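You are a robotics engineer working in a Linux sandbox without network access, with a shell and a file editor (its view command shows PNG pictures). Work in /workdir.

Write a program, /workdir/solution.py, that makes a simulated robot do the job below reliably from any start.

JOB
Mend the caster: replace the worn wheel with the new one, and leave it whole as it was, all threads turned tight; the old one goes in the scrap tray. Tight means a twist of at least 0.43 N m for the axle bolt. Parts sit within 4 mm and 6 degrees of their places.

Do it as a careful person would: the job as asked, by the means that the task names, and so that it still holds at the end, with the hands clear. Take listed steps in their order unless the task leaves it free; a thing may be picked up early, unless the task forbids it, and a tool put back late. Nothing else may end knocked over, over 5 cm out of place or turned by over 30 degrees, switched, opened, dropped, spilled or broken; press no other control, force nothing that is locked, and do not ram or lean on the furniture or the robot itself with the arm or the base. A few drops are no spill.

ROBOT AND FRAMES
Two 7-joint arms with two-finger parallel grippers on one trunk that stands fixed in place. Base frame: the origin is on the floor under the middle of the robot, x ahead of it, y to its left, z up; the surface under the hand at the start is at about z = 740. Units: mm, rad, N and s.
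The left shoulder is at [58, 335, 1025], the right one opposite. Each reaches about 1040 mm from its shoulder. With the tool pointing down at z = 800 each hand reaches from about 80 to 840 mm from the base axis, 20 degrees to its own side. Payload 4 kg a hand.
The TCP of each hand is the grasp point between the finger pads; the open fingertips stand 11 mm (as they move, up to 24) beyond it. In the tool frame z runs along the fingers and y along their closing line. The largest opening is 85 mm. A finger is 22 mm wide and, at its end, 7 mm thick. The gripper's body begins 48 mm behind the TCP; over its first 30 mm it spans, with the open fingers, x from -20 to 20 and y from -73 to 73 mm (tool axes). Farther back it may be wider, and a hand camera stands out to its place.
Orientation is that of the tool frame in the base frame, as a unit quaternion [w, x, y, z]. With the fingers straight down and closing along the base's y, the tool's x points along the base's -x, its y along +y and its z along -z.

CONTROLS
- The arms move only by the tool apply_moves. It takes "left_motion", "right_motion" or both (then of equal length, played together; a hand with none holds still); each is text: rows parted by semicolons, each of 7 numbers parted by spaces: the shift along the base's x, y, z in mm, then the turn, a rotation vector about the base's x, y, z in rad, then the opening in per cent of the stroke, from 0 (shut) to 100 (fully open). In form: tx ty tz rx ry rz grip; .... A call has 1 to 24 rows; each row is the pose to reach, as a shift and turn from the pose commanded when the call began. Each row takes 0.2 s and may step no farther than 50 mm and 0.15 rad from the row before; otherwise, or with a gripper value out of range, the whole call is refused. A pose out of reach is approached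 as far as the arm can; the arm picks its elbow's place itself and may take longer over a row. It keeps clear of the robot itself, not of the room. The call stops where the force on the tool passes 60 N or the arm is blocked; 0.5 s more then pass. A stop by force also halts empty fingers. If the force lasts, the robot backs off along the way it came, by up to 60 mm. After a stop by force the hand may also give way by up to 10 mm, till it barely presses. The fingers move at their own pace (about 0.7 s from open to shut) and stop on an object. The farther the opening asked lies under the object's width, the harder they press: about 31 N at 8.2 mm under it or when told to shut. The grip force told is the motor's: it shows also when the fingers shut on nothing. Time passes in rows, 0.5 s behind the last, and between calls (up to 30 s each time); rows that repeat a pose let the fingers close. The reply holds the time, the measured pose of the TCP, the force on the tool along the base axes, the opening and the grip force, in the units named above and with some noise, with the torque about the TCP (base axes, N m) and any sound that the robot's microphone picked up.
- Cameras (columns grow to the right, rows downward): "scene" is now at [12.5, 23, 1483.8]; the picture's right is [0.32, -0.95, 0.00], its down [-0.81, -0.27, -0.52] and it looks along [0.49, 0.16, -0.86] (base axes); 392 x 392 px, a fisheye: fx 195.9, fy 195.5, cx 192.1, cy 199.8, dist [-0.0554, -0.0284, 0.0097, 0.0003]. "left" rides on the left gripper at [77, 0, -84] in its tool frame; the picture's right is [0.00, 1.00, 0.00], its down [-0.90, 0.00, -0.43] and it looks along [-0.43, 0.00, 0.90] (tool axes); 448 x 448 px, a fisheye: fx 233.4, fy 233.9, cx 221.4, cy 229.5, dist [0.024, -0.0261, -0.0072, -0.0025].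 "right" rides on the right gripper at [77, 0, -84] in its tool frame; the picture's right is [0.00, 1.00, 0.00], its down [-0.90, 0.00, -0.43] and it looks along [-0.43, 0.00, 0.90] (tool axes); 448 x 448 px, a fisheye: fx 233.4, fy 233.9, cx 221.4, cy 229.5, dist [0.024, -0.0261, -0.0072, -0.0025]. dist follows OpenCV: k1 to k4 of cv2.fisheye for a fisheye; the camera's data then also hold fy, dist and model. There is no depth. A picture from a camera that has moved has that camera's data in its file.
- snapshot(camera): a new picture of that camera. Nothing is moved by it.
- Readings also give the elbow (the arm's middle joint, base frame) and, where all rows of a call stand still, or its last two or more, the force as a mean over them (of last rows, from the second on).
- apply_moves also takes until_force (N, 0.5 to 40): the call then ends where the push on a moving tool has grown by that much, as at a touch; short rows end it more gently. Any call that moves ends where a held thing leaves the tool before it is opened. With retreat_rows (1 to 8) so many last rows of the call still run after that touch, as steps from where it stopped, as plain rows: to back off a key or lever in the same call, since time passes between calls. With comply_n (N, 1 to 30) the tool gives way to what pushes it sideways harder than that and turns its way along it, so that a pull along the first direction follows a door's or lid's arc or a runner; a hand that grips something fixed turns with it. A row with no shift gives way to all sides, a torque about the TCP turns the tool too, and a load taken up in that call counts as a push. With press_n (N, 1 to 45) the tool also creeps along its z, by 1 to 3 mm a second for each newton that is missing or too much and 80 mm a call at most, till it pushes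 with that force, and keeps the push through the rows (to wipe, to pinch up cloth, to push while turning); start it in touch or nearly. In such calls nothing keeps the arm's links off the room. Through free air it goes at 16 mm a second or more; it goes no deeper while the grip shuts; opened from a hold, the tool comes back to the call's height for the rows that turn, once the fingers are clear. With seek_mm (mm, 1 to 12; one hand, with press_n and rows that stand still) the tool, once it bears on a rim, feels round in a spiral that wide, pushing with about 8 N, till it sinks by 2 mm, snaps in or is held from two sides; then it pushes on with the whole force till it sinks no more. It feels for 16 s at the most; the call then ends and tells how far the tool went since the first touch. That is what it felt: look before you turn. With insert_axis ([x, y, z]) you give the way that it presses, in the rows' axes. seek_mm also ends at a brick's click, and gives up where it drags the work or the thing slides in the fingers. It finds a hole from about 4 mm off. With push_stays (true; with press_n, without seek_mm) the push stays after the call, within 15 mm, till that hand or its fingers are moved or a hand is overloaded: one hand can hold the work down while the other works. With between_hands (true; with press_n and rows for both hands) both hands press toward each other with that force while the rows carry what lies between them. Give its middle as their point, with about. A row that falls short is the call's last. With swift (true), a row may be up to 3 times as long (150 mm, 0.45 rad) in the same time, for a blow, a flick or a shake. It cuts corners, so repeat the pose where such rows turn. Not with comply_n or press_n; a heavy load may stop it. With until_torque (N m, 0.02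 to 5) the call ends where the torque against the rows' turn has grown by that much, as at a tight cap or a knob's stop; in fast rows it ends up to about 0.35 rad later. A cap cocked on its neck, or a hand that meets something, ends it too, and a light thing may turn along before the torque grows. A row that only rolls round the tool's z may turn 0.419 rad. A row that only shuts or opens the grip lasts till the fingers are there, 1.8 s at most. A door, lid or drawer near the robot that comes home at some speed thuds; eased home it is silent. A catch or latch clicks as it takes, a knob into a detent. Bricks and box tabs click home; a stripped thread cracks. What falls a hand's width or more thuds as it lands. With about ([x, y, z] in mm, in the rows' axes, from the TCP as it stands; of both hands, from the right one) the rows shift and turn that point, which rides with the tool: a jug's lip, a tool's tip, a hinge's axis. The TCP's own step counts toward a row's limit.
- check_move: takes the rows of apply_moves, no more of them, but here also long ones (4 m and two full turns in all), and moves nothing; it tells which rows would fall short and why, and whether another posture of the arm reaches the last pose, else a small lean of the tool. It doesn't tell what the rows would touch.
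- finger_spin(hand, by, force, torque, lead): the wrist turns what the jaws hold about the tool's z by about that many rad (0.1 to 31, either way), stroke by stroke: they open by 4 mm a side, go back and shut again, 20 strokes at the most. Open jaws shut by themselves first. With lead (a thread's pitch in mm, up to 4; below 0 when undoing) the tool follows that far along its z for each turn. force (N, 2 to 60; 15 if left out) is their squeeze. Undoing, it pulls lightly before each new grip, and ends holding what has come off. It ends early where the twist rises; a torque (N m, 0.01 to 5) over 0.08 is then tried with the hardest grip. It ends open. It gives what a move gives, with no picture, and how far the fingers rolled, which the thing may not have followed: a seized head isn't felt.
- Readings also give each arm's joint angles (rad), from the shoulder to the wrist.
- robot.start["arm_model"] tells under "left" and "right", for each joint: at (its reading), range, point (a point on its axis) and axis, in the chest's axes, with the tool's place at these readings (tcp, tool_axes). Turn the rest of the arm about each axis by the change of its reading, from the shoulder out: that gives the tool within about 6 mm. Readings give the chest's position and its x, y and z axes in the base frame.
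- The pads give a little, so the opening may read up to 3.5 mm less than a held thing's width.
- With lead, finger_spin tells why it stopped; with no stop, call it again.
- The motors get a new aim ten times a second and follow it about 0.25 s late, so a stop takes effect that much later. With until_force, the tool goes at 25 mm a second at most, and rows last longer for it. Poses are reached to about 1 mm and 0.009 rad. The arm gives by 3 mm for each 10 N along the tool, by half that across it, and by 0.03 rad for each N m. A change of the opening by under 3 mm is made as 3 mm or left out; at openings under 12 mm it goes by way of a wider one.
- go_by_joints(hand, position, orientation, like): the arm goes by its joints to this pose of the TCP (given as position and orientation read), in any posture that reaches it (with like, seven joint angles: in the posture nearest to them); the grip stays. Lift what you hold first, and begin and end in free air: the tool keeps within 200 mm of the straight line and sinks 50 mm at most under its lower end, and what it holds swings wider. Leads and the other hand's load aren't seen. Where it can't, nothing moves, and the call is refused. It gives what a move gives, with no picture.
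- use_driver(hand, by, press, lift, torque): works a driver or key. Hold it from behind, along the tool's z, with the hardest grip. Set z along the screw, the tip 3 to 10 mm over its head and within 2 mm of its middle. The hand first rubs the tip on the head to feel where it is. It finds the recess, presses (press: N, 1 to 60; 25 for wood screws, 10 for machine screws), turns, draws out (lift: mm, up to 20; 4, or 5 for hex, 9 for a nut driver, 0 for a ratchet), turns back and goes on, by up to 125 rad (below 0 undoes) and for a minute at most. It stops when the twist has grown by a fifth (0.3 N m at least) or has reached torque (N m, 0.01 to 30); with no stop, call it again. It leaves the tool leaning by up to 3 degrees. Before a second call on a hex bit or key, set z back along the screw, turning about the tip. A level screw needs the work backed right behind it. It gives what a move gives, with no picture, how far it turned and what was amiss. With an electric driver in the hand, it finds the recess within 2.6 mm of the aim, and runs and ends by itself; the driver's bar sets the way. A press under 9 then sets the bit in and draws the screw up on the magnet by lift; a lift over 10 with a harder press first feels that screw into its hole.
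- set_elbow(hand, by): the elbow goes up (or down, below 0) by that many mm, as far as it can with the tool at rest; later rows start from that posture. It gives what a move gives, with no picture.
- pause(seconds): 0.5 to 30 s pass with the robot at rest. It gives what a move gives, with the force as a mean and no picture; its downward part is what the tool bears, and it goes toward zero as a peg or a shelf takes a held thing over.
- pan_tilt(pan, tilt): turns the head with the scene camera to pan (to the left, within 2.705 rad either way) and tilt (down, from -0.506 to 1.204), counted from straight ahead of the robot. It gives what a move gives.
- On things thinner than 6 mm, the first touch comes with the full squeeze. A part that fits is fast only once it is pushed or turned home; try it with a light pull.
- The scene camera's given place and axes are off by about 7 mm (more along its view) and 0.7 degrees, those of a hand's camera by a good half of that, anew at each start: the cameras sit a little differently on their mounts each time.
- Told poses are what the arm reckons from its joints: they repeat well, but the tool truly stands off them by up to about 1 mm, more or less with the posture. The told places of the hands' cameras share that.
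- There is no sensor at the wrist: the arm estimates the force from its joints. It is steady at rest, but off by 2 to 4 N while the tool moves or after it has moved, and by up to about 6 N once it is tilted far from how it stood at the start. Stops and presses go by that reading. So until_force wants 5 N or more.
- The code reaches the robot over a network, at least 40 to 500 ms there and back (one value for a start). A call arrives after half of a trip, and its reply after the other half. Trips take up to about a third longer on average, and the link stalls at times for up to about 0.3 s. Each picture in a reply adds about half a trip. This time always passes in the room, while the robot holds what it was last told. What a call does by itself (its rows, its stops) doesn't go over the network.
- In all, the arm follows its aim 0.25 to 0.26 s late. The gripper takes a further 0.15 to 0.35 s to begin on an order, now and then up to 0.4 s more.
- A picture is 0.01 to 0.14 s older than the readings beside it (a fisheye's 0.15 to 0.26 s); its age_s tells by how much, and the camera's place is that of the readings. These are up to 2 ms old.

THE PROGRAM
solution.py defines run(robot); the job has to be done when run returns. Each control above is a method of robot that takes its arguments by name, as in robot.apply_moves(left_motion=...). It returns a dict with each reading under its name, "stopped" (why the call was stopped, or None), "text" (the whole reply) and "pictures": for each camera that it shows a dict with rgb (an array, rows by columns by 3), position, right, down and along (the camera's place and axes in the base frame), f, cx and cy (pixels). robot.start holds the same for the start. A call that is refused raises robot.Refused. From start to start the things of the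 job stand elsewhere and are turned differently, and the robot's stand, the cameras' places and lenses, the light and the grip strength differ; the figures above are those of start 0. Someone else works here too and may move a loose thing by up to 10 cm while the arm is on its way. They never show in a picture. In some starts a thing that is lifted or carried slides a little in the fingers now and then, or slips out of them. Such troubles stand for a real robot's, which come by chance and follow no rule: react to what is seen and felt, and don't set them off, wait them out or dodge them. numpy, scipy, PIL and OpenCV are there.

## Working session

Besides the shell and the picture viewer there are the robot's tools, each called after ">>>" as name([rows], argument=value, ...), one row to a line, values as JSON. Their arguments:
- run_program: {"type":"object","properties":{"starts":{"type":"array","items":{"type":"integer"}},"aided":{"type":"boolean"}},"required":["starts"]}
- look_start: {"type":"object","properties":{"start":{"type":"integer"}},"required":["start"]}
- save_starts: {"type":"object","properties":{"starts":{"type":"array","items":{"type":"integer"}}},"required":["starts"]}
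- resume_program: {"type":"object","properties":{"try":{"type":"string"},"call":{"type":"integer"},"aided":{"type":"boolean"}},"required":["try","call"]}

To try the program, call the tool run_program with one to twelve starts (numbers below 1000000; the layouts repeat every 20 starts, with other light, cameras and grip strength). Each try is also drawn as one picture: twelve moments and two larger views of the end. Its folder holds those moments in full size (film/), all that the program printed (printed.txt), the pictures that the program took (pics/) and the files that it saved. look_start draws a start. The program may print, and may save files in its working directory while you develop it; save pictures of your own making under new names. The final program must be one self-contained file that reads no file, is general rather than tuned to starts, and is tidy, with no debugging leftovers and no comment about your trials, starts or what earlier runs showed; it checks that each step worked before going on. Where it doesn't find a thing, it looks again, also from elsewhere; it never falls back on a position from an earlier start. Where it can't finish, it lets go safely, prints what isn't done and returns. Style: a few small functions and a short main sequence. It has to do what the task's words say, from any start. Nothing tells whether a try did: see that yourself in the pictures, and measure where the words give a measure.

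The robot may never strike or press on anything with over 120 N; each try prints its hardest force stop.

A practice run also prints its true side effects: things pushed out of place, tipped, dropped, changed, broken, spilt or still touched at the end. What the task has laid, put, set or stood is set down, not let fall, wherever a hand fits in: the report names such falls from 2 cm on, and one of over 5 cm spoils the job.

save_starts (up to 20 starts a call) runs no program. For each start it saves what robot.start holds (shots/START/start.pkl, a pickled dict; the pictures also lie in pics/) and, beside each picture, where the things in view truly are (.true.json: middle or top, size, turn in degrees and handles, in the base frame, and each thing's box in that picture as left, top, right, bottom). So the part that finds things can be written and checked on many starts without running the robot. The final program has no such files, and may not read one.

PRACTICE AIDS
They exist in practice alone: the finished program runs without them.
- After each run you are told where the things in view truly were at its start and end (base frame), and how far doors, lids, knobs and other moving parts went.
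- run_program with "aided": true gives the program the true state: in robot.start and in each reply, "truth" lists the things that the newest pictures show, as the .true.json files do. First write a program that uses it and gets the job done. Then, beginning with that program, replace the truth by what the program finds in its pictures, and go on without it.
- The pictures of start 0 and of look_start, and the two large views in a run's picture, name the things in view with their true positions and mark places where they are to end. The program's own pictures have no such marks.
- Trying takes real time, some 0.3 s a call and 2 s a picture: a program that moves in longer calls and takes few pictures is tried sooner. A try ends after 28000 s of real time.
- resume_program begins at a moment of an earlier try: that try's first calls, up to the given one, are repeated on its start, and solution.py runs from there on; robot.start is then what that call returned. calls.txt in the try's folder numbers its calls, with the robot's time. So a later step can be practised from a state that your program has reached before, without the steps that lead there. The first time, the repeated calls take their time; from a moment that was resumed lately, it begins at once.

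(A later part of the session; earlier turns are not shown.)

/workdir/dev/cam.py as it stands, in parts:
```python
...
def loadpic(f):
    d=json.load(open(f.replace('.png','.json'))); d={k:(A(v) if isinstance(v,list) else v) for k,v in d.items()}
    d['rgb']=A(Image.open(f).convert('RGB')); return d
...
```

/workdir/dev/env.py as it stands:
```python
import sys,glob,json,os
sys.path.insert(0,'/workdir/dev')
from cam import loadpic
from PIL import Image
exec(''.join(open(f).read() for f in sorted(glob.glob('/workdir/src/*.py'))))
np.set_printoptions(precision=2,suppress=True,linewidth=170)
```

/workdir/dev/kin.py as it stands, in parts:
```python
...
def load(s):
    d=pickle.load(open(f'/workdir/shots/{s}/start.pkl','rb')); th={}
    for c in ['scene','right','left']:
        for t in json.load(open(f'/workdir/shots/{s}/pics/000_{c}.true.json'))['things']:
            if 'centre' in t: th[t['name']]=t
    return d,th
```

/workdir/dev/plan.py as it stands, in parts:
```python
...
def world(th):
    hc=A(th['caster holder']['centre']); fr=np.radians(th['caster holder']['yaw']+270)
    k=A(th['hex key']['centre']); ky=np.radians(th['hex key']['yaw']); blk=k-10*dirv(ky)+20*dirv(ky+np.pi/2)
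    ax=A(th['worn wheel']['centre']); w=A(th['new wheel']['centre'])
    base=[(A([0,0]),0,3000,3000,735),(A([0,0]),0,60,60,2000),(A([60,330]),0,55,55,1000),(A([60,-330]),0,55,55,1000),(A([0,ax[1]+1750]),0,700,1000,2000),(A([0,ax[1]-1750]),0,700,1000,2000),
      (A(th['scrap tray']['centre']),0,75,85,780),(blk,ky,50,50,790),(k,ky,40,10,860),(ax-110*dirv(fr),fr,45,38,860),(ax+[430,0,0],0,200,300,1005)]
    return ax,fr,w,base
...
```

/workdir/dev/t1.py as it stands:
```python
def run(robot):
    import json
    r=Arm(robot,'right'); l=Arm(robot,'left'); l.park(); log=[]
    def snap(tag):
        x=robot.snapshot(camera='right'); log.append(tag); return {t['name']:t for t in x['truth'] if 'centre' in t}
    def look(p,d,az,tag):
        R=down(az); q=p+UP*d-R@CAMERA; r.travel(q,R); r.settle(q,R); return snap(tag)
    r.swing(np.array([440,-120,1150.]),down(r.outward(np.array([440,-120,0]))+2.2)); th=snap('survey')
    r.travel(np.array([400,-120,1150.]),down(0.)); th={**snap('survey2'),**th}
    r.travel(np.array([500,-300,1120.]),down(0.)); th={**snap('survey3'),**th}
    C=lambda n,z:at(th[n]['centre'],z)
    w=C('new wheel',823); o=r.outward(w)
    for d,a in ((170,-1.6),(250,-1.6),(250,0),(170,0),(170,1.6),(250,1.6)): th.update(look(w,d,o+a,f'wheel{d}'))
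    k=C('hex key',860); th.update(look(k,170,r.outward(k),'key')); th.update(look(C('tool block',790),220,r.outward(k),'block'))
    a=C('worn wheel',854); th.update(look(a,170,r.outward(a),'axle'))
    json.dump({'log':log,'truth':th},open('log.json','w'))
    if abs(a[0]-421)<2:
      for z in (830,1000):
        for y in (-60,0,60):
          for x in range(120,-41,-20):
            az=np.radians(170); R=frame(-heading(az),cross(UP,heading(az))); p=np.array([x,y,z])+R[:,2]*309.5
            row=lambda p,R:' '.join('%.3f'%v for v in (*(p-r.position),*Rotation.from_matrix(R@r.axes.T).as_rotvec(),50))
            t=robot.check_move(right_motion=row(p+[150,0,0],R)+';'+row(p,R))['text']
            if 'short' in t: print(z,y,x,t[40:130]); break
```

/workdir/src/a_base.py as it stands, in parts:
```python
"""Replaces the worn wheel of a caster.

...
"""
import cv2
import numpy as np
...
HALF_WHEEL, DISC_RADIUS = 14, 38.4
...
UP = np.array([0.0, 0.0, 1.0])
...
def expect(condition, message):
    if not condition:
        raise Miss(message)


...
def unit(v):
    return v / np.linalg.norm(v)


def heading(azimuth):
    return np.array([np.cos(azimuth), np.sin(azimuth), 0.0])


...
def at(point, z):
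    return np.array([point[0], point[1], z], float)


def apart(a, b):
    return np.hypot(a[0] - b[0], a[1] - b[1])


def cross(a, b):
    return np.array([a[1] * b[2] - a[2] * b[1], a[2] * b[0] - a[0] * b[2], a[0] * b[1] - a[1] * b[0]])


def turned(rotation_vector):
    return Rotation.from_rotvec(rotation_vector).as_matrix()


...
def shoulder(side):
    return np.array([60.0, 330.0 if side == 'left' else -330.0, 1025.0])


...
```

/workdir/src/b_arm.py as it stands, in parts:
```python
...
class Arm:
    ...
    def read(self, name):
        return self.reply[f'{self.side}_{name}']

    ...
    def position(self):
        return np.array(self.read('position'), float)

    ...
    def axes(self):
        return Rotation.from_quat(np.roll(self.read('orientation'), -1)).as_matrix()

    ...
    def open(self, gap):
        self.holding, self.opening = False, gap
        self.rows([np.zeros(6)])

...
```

```bash
cd /workdir && cat > src/c_see.py <<'E'
# ---------------------------------------------------------------- seeing

Shape = namedtuple('Shape', 'name colour outline period')
Sighting = namedtuple('Sighting', 'centre yaw growth match share')


def circle(radius, spread=np.pi, count=72):
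    """Points and normals of a circle, or of its part within the spread about the x axis."""
    return np.array([(radius * heading(a), heading(a)) for a in np.linspace(-spread, spread, count)])


def edge(start, end, count=20):
    """Points and normals of a straight edge with the inside on its left."""
    start, end = at(start, 0), at(end, 0)
    return np.array([(point, cross(unit(end - start), UP)) for point in np.linspace(start, end, count)])


def rectangle(length, width, x=0, y=0):
    corners = np.array([(1, -1), (1, 1), (-1, 1), (-1, -1), (1, -1)]) * (length / 2, width / 2) + (x, y)
    return np.concatenate([edge(a + (b - a) * 0.12, b + (a - b) * 0.12) for a, b in zip(corners, corners[1:])])


def tint(low, high, saturation):
    """A shade that passes one half where a hue between low and high (degrees) is that saturated."""
    def shade(hsv):
        off = abs((hsv[..., 0] - (low + high) / 2 + 180) % 360 - 180) - (high - low) / 2
        return np.clip(np.minimum(0.5 - off / 10, hsv[..., 1] / saturation / 2), 0, 1) * (hsv[..., 2] > 25)
    return shade


def steel(hsv):
    return np.clip(np.minimum(1.3 - hsv[..., 1] / 0.3, hsv[..., 2] / 100 - 0.6), 0, 1)


def dark(hsv):
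    return np.clip(1.5 - hsv[..., 2] / 85, 0, 1)


red, orange, yellow, wood = tint(-25, 12, 0.25), tint(5, 28, 0.4), tint(40, 75, 0.25), tint(18, 50, 0.15)
TURN = 2 * np.pi
LEG = Shape('caster', steel, np.r_[circle(22.3, 1.45, 40), edge((0, 22.4), (-56, 28.8)), edge((-56, -28.8), (0, -22.4))], TURN)
COVER = Shape('bolt cover', red, circle(12.3), 0)
GUARD = Shape('thread guard', yellow, circle(28), 0)
NEW_WHEEL = Shape('new wheel', red, circle(DISC_RADIUS), 0)
KEY = Shape('hex key', orange, rectangle(80, 18), TURN / 2)
BOLT_HOLE = Shape('hole for the bolt', dark, rectangle(9.5, 9.5), TURN / 4)
EMPTY_BLOCK = Shape('tool block', dark, np.r_[rectangle(8.3, 8.3), rectangle(9.5, 9.5, -35, 50)], TURN)
TRAY = Shape('scrap tray', tint(90, 170, 0.2), rectangle(170, 150), TURN / 2)


class View:
    """A picture and its camera, whose mounting error (shift, turn) is taken out."""

    def __init__(self, picture, error):
        told = np.array([picture['right'], picture['down'], picture['along']]).T
        self.position = picture['position'] + told @ error[:3]
        self.axes = told @ turned(error[3:])
        self.picture = picture

    def colours(self, points):
        """Hue, saturation and value at a two-dimensional array of points."""
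        local = (points - self.position) @ self.axes
        radius = np.hypot(local[..., 0], local[..., 1]) + 1e-9
        angle = np.arctan2(radius, local[..., 2])
        scale = np.where(angle < 1.3, angle * np.polyval([*self.picture['dist'][::-1], 1], angle ** 2), 9) / radius
        u = self.picture['cx'] + self.picture['f'] * scale * local[..., 0]
        v = self.picture['cy'] + self.picture['fy'] * scale * local[..., 1]
        rgb = cv2.remap(np.float32(self.picture['rgb']), np.float32(u), np.float32(v), cv2.INTER_LINEAR)
        return cv2.cvtColor(rgb, cv2.COLOR_RGB2HSV)

    def plan(self, centre, cells, step):
        """The points of a level grid around the centre, and their colours."""
        x, y = np.mgrid[-cells:cells + 1, -cells:cells + 1] * step
        points = centre + np.dstack([x, y, 0 * x])
        return points, self.colours(points)

    def find(self, shape, near, half):
        """The best match for the shape in a level square around the point."""
        size = np.linalg.norm(shape.outline[:, 0], axis=1).max() + 4
        step = 1 if half < 150 else 2
        rim = int(size / step)
        points, hsv = self.plan(near, int(half / step) + rim, step)
        shade, best = np.float32(shape.colour(hsv)), (-1, near, 0)
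        for yaw in np.arange(0, shape.period + 0.01, 3 / size):
            template = np.zeros((2 * rim + 1, 2 * rim + 1), np.float32)
            for side in (-1, 1):
                spots = (shape.outline[:, 0] + 2.5 * side * shape.outline[:, 1]) @ turned(UP * yaw).T
                np.add.at(template, tuple(np.int32(np.round(spots.T[:2] / step)) + rim), -side / len(spots))
            _, match, _, (j, i) = cv2.minMaxLoc(cv2.matchTemplate(shade, template, cv2.TM_CCORR))
            if match > best[0]:
                best = match, points[i + rim, j + rim], yaw
        return self.fit(shape, *best)

    def fit(self, shape, match, centre, yaw):
        """Lays the outline onto the edges of its colour, and tells the share of it that fits."""
        growth = 0.0
        for width in (3.5, 2.0, 2.0):
            spokes, normals = (shape.outline[:, i] @ turned(UP * yaw).T for i in range(2))
            offsets = growth + np.arange(-width - 1, width + 1, 0.1)
            shade = shape.colour(self.colours((centre + spokes)[:, None] + offsets[:, None] * normals[:, None]))
            fall = -gaussian_filter1d(shade, 6, axis=1, order=1)[:, 10:-10]
            found, clear = offsets[10 + fall.argmax(1)], fall.max(1) > 0.012
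            model = np.c_[normals[:, :2], np.cross(spokes, normals)[:, 2] / 30, np.ones(len(found))]
            change = least_squares(lambda x: np.r_[(model @ x - found)[clear], 0.1 * x], np.zeros(4),
                                   loss='soft_l1', f_scale=0.2).x
            centre, yaw, growth = centre + at(change, 0), yaw + change[2] / 30, change[3]
        return Sighting(centre, yaw, growth, match, np.mean(clear & (abs(model @ change - found) < 1)))


def mounting_error(sightings):
    """The camera's error that makes views of the new wheel from several sides agree."""
    def misfit(x):
        radii = []
        for view, seen in sightings:
            true = View(view.picture, x[:6])
            rim = seen.centre + circle(DISC_RADIUS + seen.growth)[::9, 0]
            rays = (rim - view.position) @ view.axes @ true.axes.T
            points = true.position + rays * (seen.centre[2] - true.position[2]) / rays[:, 2:]
            radii += [apart(point, x[6:]) - DISC_RADIUS for point in points]
        return np.r_[radii, x[:3] / 15, x[3:6] * 40]

    result = least_squares(misfit, np.r_[np.zeros(6), sightings[0][1].centre[:2]], x_scale='jac')
    expect(abs(result.fun[:-6]).max() < 1.5, 'the views of the new wheel do not agree')
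    return result.x[:6]


E
sed -i 's/^import cv2/from collections import namedtuple\n\nimport cv2/' src/a_base.py
cat > /tmp/v.py <<'E'
exec(open('dev/env.py').read())
import time
from kin import load
def test(f,th,near,half):
    v=View(loadpic(f),np.zeros(6)); out=''
    for sh,n,z in ((LEG,'worn wheel',854),(NEW_WHEEL,'new wheel',823),(KEY,'hex key',860),(TRAY,'scrap tray',780)):
        if n not in th: out+=' '*22; continue
        s=v.find(sh,at(near,z),half); out+=' %s %3.0f m%.2f s%.2f |'%(sh.name[:3],apart(s.centre,th[n]['centre']),s.match,s.share)
        if sh is LEG: out+='%4.0f'%((np.degrees(s.yaw)-th['caster holder']['yaw']-270+180)%360-180)
    return out
t=time.time()
for s in (4,7,11,18):
    fs=sorted(glob.glob(f'runs/031_start{s}/pics/0*_right.png'))[1:]
    th=json.load(open(f'runs/031_start{s}/log.json'))['truth']
    for i in range(3): print(s,i,test(fs[i],th,(500,-80),480))
print((time.time()-t)/12)
for s in range(20):
    d,th=load(s); S=shoulder('right')
    print(s,test(f'shots/{s}/pics/000_right.png',th,(500,-80),480),[int(apart(th[n]['centre'],S)) for n in ('worn wheel','new wheel','hex key') if n in th], th.get('hex key',{}).get('centre'))
E
python /tmp/v.py
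```

```text
4 0  cas   7 m0.90 s0.99 |   1 new   7 m0.66 s0.96 | hex   8 m0.38 s0.61 | scr   9 m0.72 s0.75 |
4 1  cas   7 m0.77 s1.00 |  -0 new   7 m0.66 s1.00 | hex   8 m0.43 s0.71 | scr   8 m0.72 s0.74 |
4 2  cas 350 m0.47 s0.44 | -13 new   5 m0.52 s0.75 | hex   8 m0.43 s0.86 | scr  27 m0.49 s0.41 |
7 0  cas   6 m0.85 s0.84 |  -0 new   1 m0.77 s1.00 | hex  20 m0.45 s0.61 | scr  11 m0.71 s0.68 |
7 1  cas   9 m0.84 s0.95 |  -0 new  10 m0.92 s1.00 | hex  25 m0.63 s0.71 | scr  13 m0.68 s0.75 |
7 2  cas  10 m0.61 s0.59 |  -2 new   8 m0.82 s0.89 | hex  12 m0.72 s0.96 | scr  44 m0.53 s0.60 |
11 0  cas  11 m0.59 s0.71 |  -2 new   6 m0.66 s0.99 | hex   7 m0.45 s0.62 | scr  24 m0.61 s0.64 |
11 1  cas   4 m0.61 s0.74 |  -2 new   8 m0.66 s0.97 | hex  10 m0.46 s0.59 | scr  18 m0.62 s0.68 |
11 2  cas 203 m0.47 s0.41 |-125 new   4 m0.60 s0.83 | hex   6 m0.44 s0.90 | scr 125 m0.32 s0.25 |
18 0  cas   2 m0.79 s0.81 |   1 new   3 m0.60 s1.00 | hex  16 m0.34 s0.33 | scr  10 m0.67 s0.76 |
18 1  cas   2 m0.89 s0.90 |   0 new   1 m0.61 s0.79 | hex   3 m0.39 s0.38 | scr  10 m0.69 s0.74 |
18 2  cas   5 m0.68 s0.82 |  -2 new   1 m0.78 s1.00 | hex   3 m0.39 s0.64 | scr  23 m0.66 s0.70 |
0.9973014990488688
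0  cas   8 m0.79 s0.95 |  -2 new   8 m0.65 s0.74 | hex   4 m0.33 s0.60 | scr  14 m0.70 s0.70 | [558, 428, 457] [517.0, -359.0, 804.0]
1  cas   5 m0.84 s0.97 |  -1 new   2 m0.84 s1.00 | hex   9 m0.52 s0.61 | scr   9 m0.66 s0.71 | [456, 449, 414] [474.0, -333.0, 804.0]
2  cas   7 m0.88 s0.97 |  -1 new   8 m0.84 s1.00 | hex  18 m0.46 s0.49 | scr  14 m0.65 s0.66 | [456, 423, 546] [603.0, -390.0, 804.0]
3  cas   7 m0.64 s0.72 |  -2 new   7 m0.96 s0.94 | hex  19 m0.43 s0.44 | scr  39 m0.68 s0.66 | [614, 486, 589] [644.0, -408.0, 804.0]
4  cas   6 m0.87 s0.99 |  -0 new   7 m0.72 s1.00 | hex   6 m0.39 s0.56 | scr   7 m0.73 s0.75 | [520, 318, 378] [437.0, -368.0, 804.0]
5  cas   1 m0.75 s0.81 |  -1 new   3 m0.84 s0.97 | hex  19 m0.31 s0.41 | scr  11 m0.63 s0.68 | [547, 453, 589] [637.0, -452.0, 804.0]
6  cas   7 m0.52 s0.66 |  -2 new   4 m0.82 s0.99 | hex   3 m0.53 s0.61 | scr  13 m0.64 s0.69 | [530, 444, 500] [550.0, -430.0, 804.0]
7  cas   6 m0.74 s0.84 |  -1 new   0 m0.84 s1.00 |                       scr  11 m0.71 s0.69 | [611, 577] None
8  cas   3 m0.91 s1.00 |  -0 new   5 m0.72 s1.00 | hex 432 m0.23 s0.25 | scr   8 m0.71 s0.64 | [516, 579, 638] [698.0, -347.0, 804.0]
9  cas   7 m0.69 s0.76 |  -2 new   2 m0.83 s0.97 | hex  11 m0.51 s0.46 | scr  29 m0.65 s0.64 | [524, 520, 429] [480.0, -422.0, 804.0]
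10  cas   7 m0.64 s0.76 |  -2 new   3 m0.82 s1.00 | hex   9 m0.58 s0.81 | scr   7 m0.69 s0.69 | [623, 580, 394] [451.0, -280.0, 804.0]
11  cas  11 m0.54 s0.62 |  -2 new   5 m0.71 s0.99 | hex   5 m0.45 s0.50 | scr  26 m0.64 s0.68 | [660, 490, 627] [671.0, -189.0, 804.0]
12  cas   4 m0.70 s0.76 |  -2 new   1 m0.84 s0.92 | hex   4 m0.50 s0.74 | scr  25 m0.70 s0.65 | [455, 353, 470] [512.0, -461.0, 804.0]
13  cas   7 m0.61 s0.72 |  -2 new   6 m0.71 s1.00 | hex  18 m0.46 s0.53 | scr  19 m0.65 s0.64 | [467, 425, 524] [558.0, -496.0, 804.0]
14  cas   5 m0.86 s0.93 |  -1 new   1 m0.79 s1.00 | hex  56 m0.20 s0.23 | scr   7 m0.70 s0.71 | [487, 481, 561] [606.0, -461.0, 804.0]
15  cas   3 m0.65 s0.71 |  -1 new   3 m0.84 s1.00 | hex   4 m0.58 s0.69 | scr  11 m0.68 s0.71 | [496, 307, 517] [564.0, -447.0, 804.0]
16  cas   4 m0.83 s0.89 |  -0 new   3 m0.80 s1.00 | hex  11 m0.44 s0.71 | scr  14 m0.57 s0.70 | [482, 445, 504] [552.0, -441.0, 804.0]
17  cas   5 m0.71 s0.75 |  -1 new   5 m0.94 s1.00 | hex   9 m0.56 s0.69 | scr   5 m0.71 s0.72 | [514, 349, 504] [564.0, -348.0, 804.0]
18  cas   1 m0.62 s0.71 |   1 new   3 m0.63 s1.00 | hex  15 m0.45 s0.38 | scr   8 m0.68 s0.68 | [601, 658, 660] [716.0, -411.0, 804.0]
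19  cas   4 m0.81 s0.90 |  -0 new   4 m0.85 s0.82 | hex   8 m0.47 s0.49 | scr   3 m0.74 s0.75 | [456, 355, 498] [554.0, -394.0, 804.0]
```

```bash
cd /workdir && python - <<'E'
import re
s=open('src/c_see.py').read()
s=s.replace("np.minimum(0.5 - off / 10, hsv[..., 1] / saturation / 2), 0, 1)","0.5 + np.minimum(-off / 8, (hsv[..., 1] - saturation) * 4), 0, 1)")
s=s.replace("tint(5, 28, 0.4)","tint(8, 28, 0.48)")
open('src/c_see.py','w').write(s)
E
python /tmp/v.py | awk -F'|' '{print $3}' | tr '\n' ';'
cat > /tmp/w.py <<'E'
exec(open('dev/env.py').read())
from kin import load
for s in (4,7,11,18):
    fs=sorted(glob.glob(f'runs/031_start{s}/pics/0*_right.png'))[1:]
    th=json.load(open(f'runs/031_start{s}/log.json'))['truth']
    w=at(th['new wheel']['centre'],823)
    V=[View(loadpic(fs[i]),np.zeros(6)) for i in (3,4,7,8)]
    e=mounting_error([(v,v.find(NEW_WHEEL,w,30)) for v in V])
    def show(i,sh,p):
        x=View(loadpic(fs[i]),e).find(sh,p,100); print(' ',sh.name[:9],(x.centre-p)[:2],'g%.1f m%.2f s%.2f'%(x.growth,x.match,x.share),end='')
    a=th['worn wheel']['centre']; show(11,LEG,at(a,854)); show(11,COVER,at(a,872)); show(11,GUARD,at(a,848));print()
    k=at(th['hex key']['centre'],860); show(9,KEY,k); y=np.radians(th['hex key']['yaw']); show(10,BOLT_HOLE,at(k+turned(UP*y)@[-35,50,0],790)); print()
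for s in range(20):
    d,th=load(s); f=heading(np.radians(th['caster holder']['yaw']+270)); a=np.array(th['worn wheel']['centre'])
    print([int(min(apart(a+f*d,th[n]['centre']) for d in (0,50,100))) for n in ('new wheel','scrap tray','hex key') if n in th],end='')
E
echo; python /tmp/w.py
```

```text
 hex   8 m0.47 s0.70 ; hex   8 m0.51 s0.70 ; hex   8 m0.53 s0.71 ; hex   6 m0.54 s0.62 ; hex  25 m0.76 s0.80 ; hex  12 m0.82 s0.97 ; hex   7 m0.59 s0.68 ; hex  10 m0.61 s0.59 ; hex   6 m0.59 s0.94 ; hex  13 m0.40 s0.46 ; hex   3 m0.42 s0.38 ; hex   2 m0.55 s0.68 ;; hex   4 m0.40 s0.65 ; hex   8 m0.63 s0.60 ; hex  14 m0.52 s0.61 ; hex  21 m0.47 s0.47 ; hex   6 m0.47 s0.59 ; hex  19 m0.35 s0.39 ; hex   3 m0.65 s0.60 ;                       scr  11 m0.72 s0.69 ; hex 326 m0.29 s0.26 ; hex  11 m0.61 s0.46 ; hex   9 m0.63 s0.86 ; hex   6 m0.60 s0.57 ; hex   4 m0.56 s0.72 ; hex  19 m0.55 s0.71 ; hex  55 m0.25 s0.25 ; hex   4 m0.67 s0.69 ; hex  12 m0.50 s0.74 ; hex   9 m0.66 s0.69 ; hex  15 m0.57 s0.40 ; hex   8 m0.52 s0.51 ;
  caster [-0.01 -0.13] g0.2 m0.87 s1.00  bolt cove [ 0.4  -0.53] g-0.2 m1.00 s1.00  thread gu [ 0.17 -0.48] g0.5 m0.45 s0.65
  hex key [ 0.54 -0.58] g-0.1 m0.90 s0.90  hole for  [ 0.32 -0.25] g-0.6 m0.91 s1.00
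  caster [-0.82 -0.77] g0.2 m0.92 s1.00  bolt cove [-0.72 -1.09] g-0.2 m1.00 s1.00  thread gu [-0.62 -0.85] g0.8 m0.62 s0.67
  hex key [-0.97 -1.34] g-0.1 m0.96 s0.90  hole for  [-0.9  -0.99] g-0.3 m1.00 s1.00
  caster [-0.01  0.34] g0.4 m0.92 s0.94  bolt cove [0.2 0. ] g-0.3 m1.00 s1.00  thread gu [0.01 0.19] g1.1 m0.60 s0.65
  hex key [0.53 0.61] g0.1 m0.95 s0.86  hole for  [0.34 1.13] g-0.7 m0.89 s1.00
  caster [0.22 0.03] g0.7 m0.92 s1.00  bolt cove [-0.46 -0.43] g-0.2 m1.00 s1.00  thread gu [-0.74 -0.38] g1.0 m0.58 s0.65
  hex key [-0.61 -1.26] g-0.1 m0.96 s0.89  hole for  [-0.45 -0.86] g-1.1 m0.74 s1.00
[259, 248, 449][233, 284, 363][175, 297, 379][229, 223, 447][126, 235, 384][185, 288, 352][234, 244, 430][259, 217][264, 297, 423][197, 227, 422][233, 212, 397][254, 213, 304][243, 236, 413][183, 279, 347][235, 295, 415][136, 237, 381][253, 260, 427][270, 163, 384][194, 253, 356][210, 262, 467]
```

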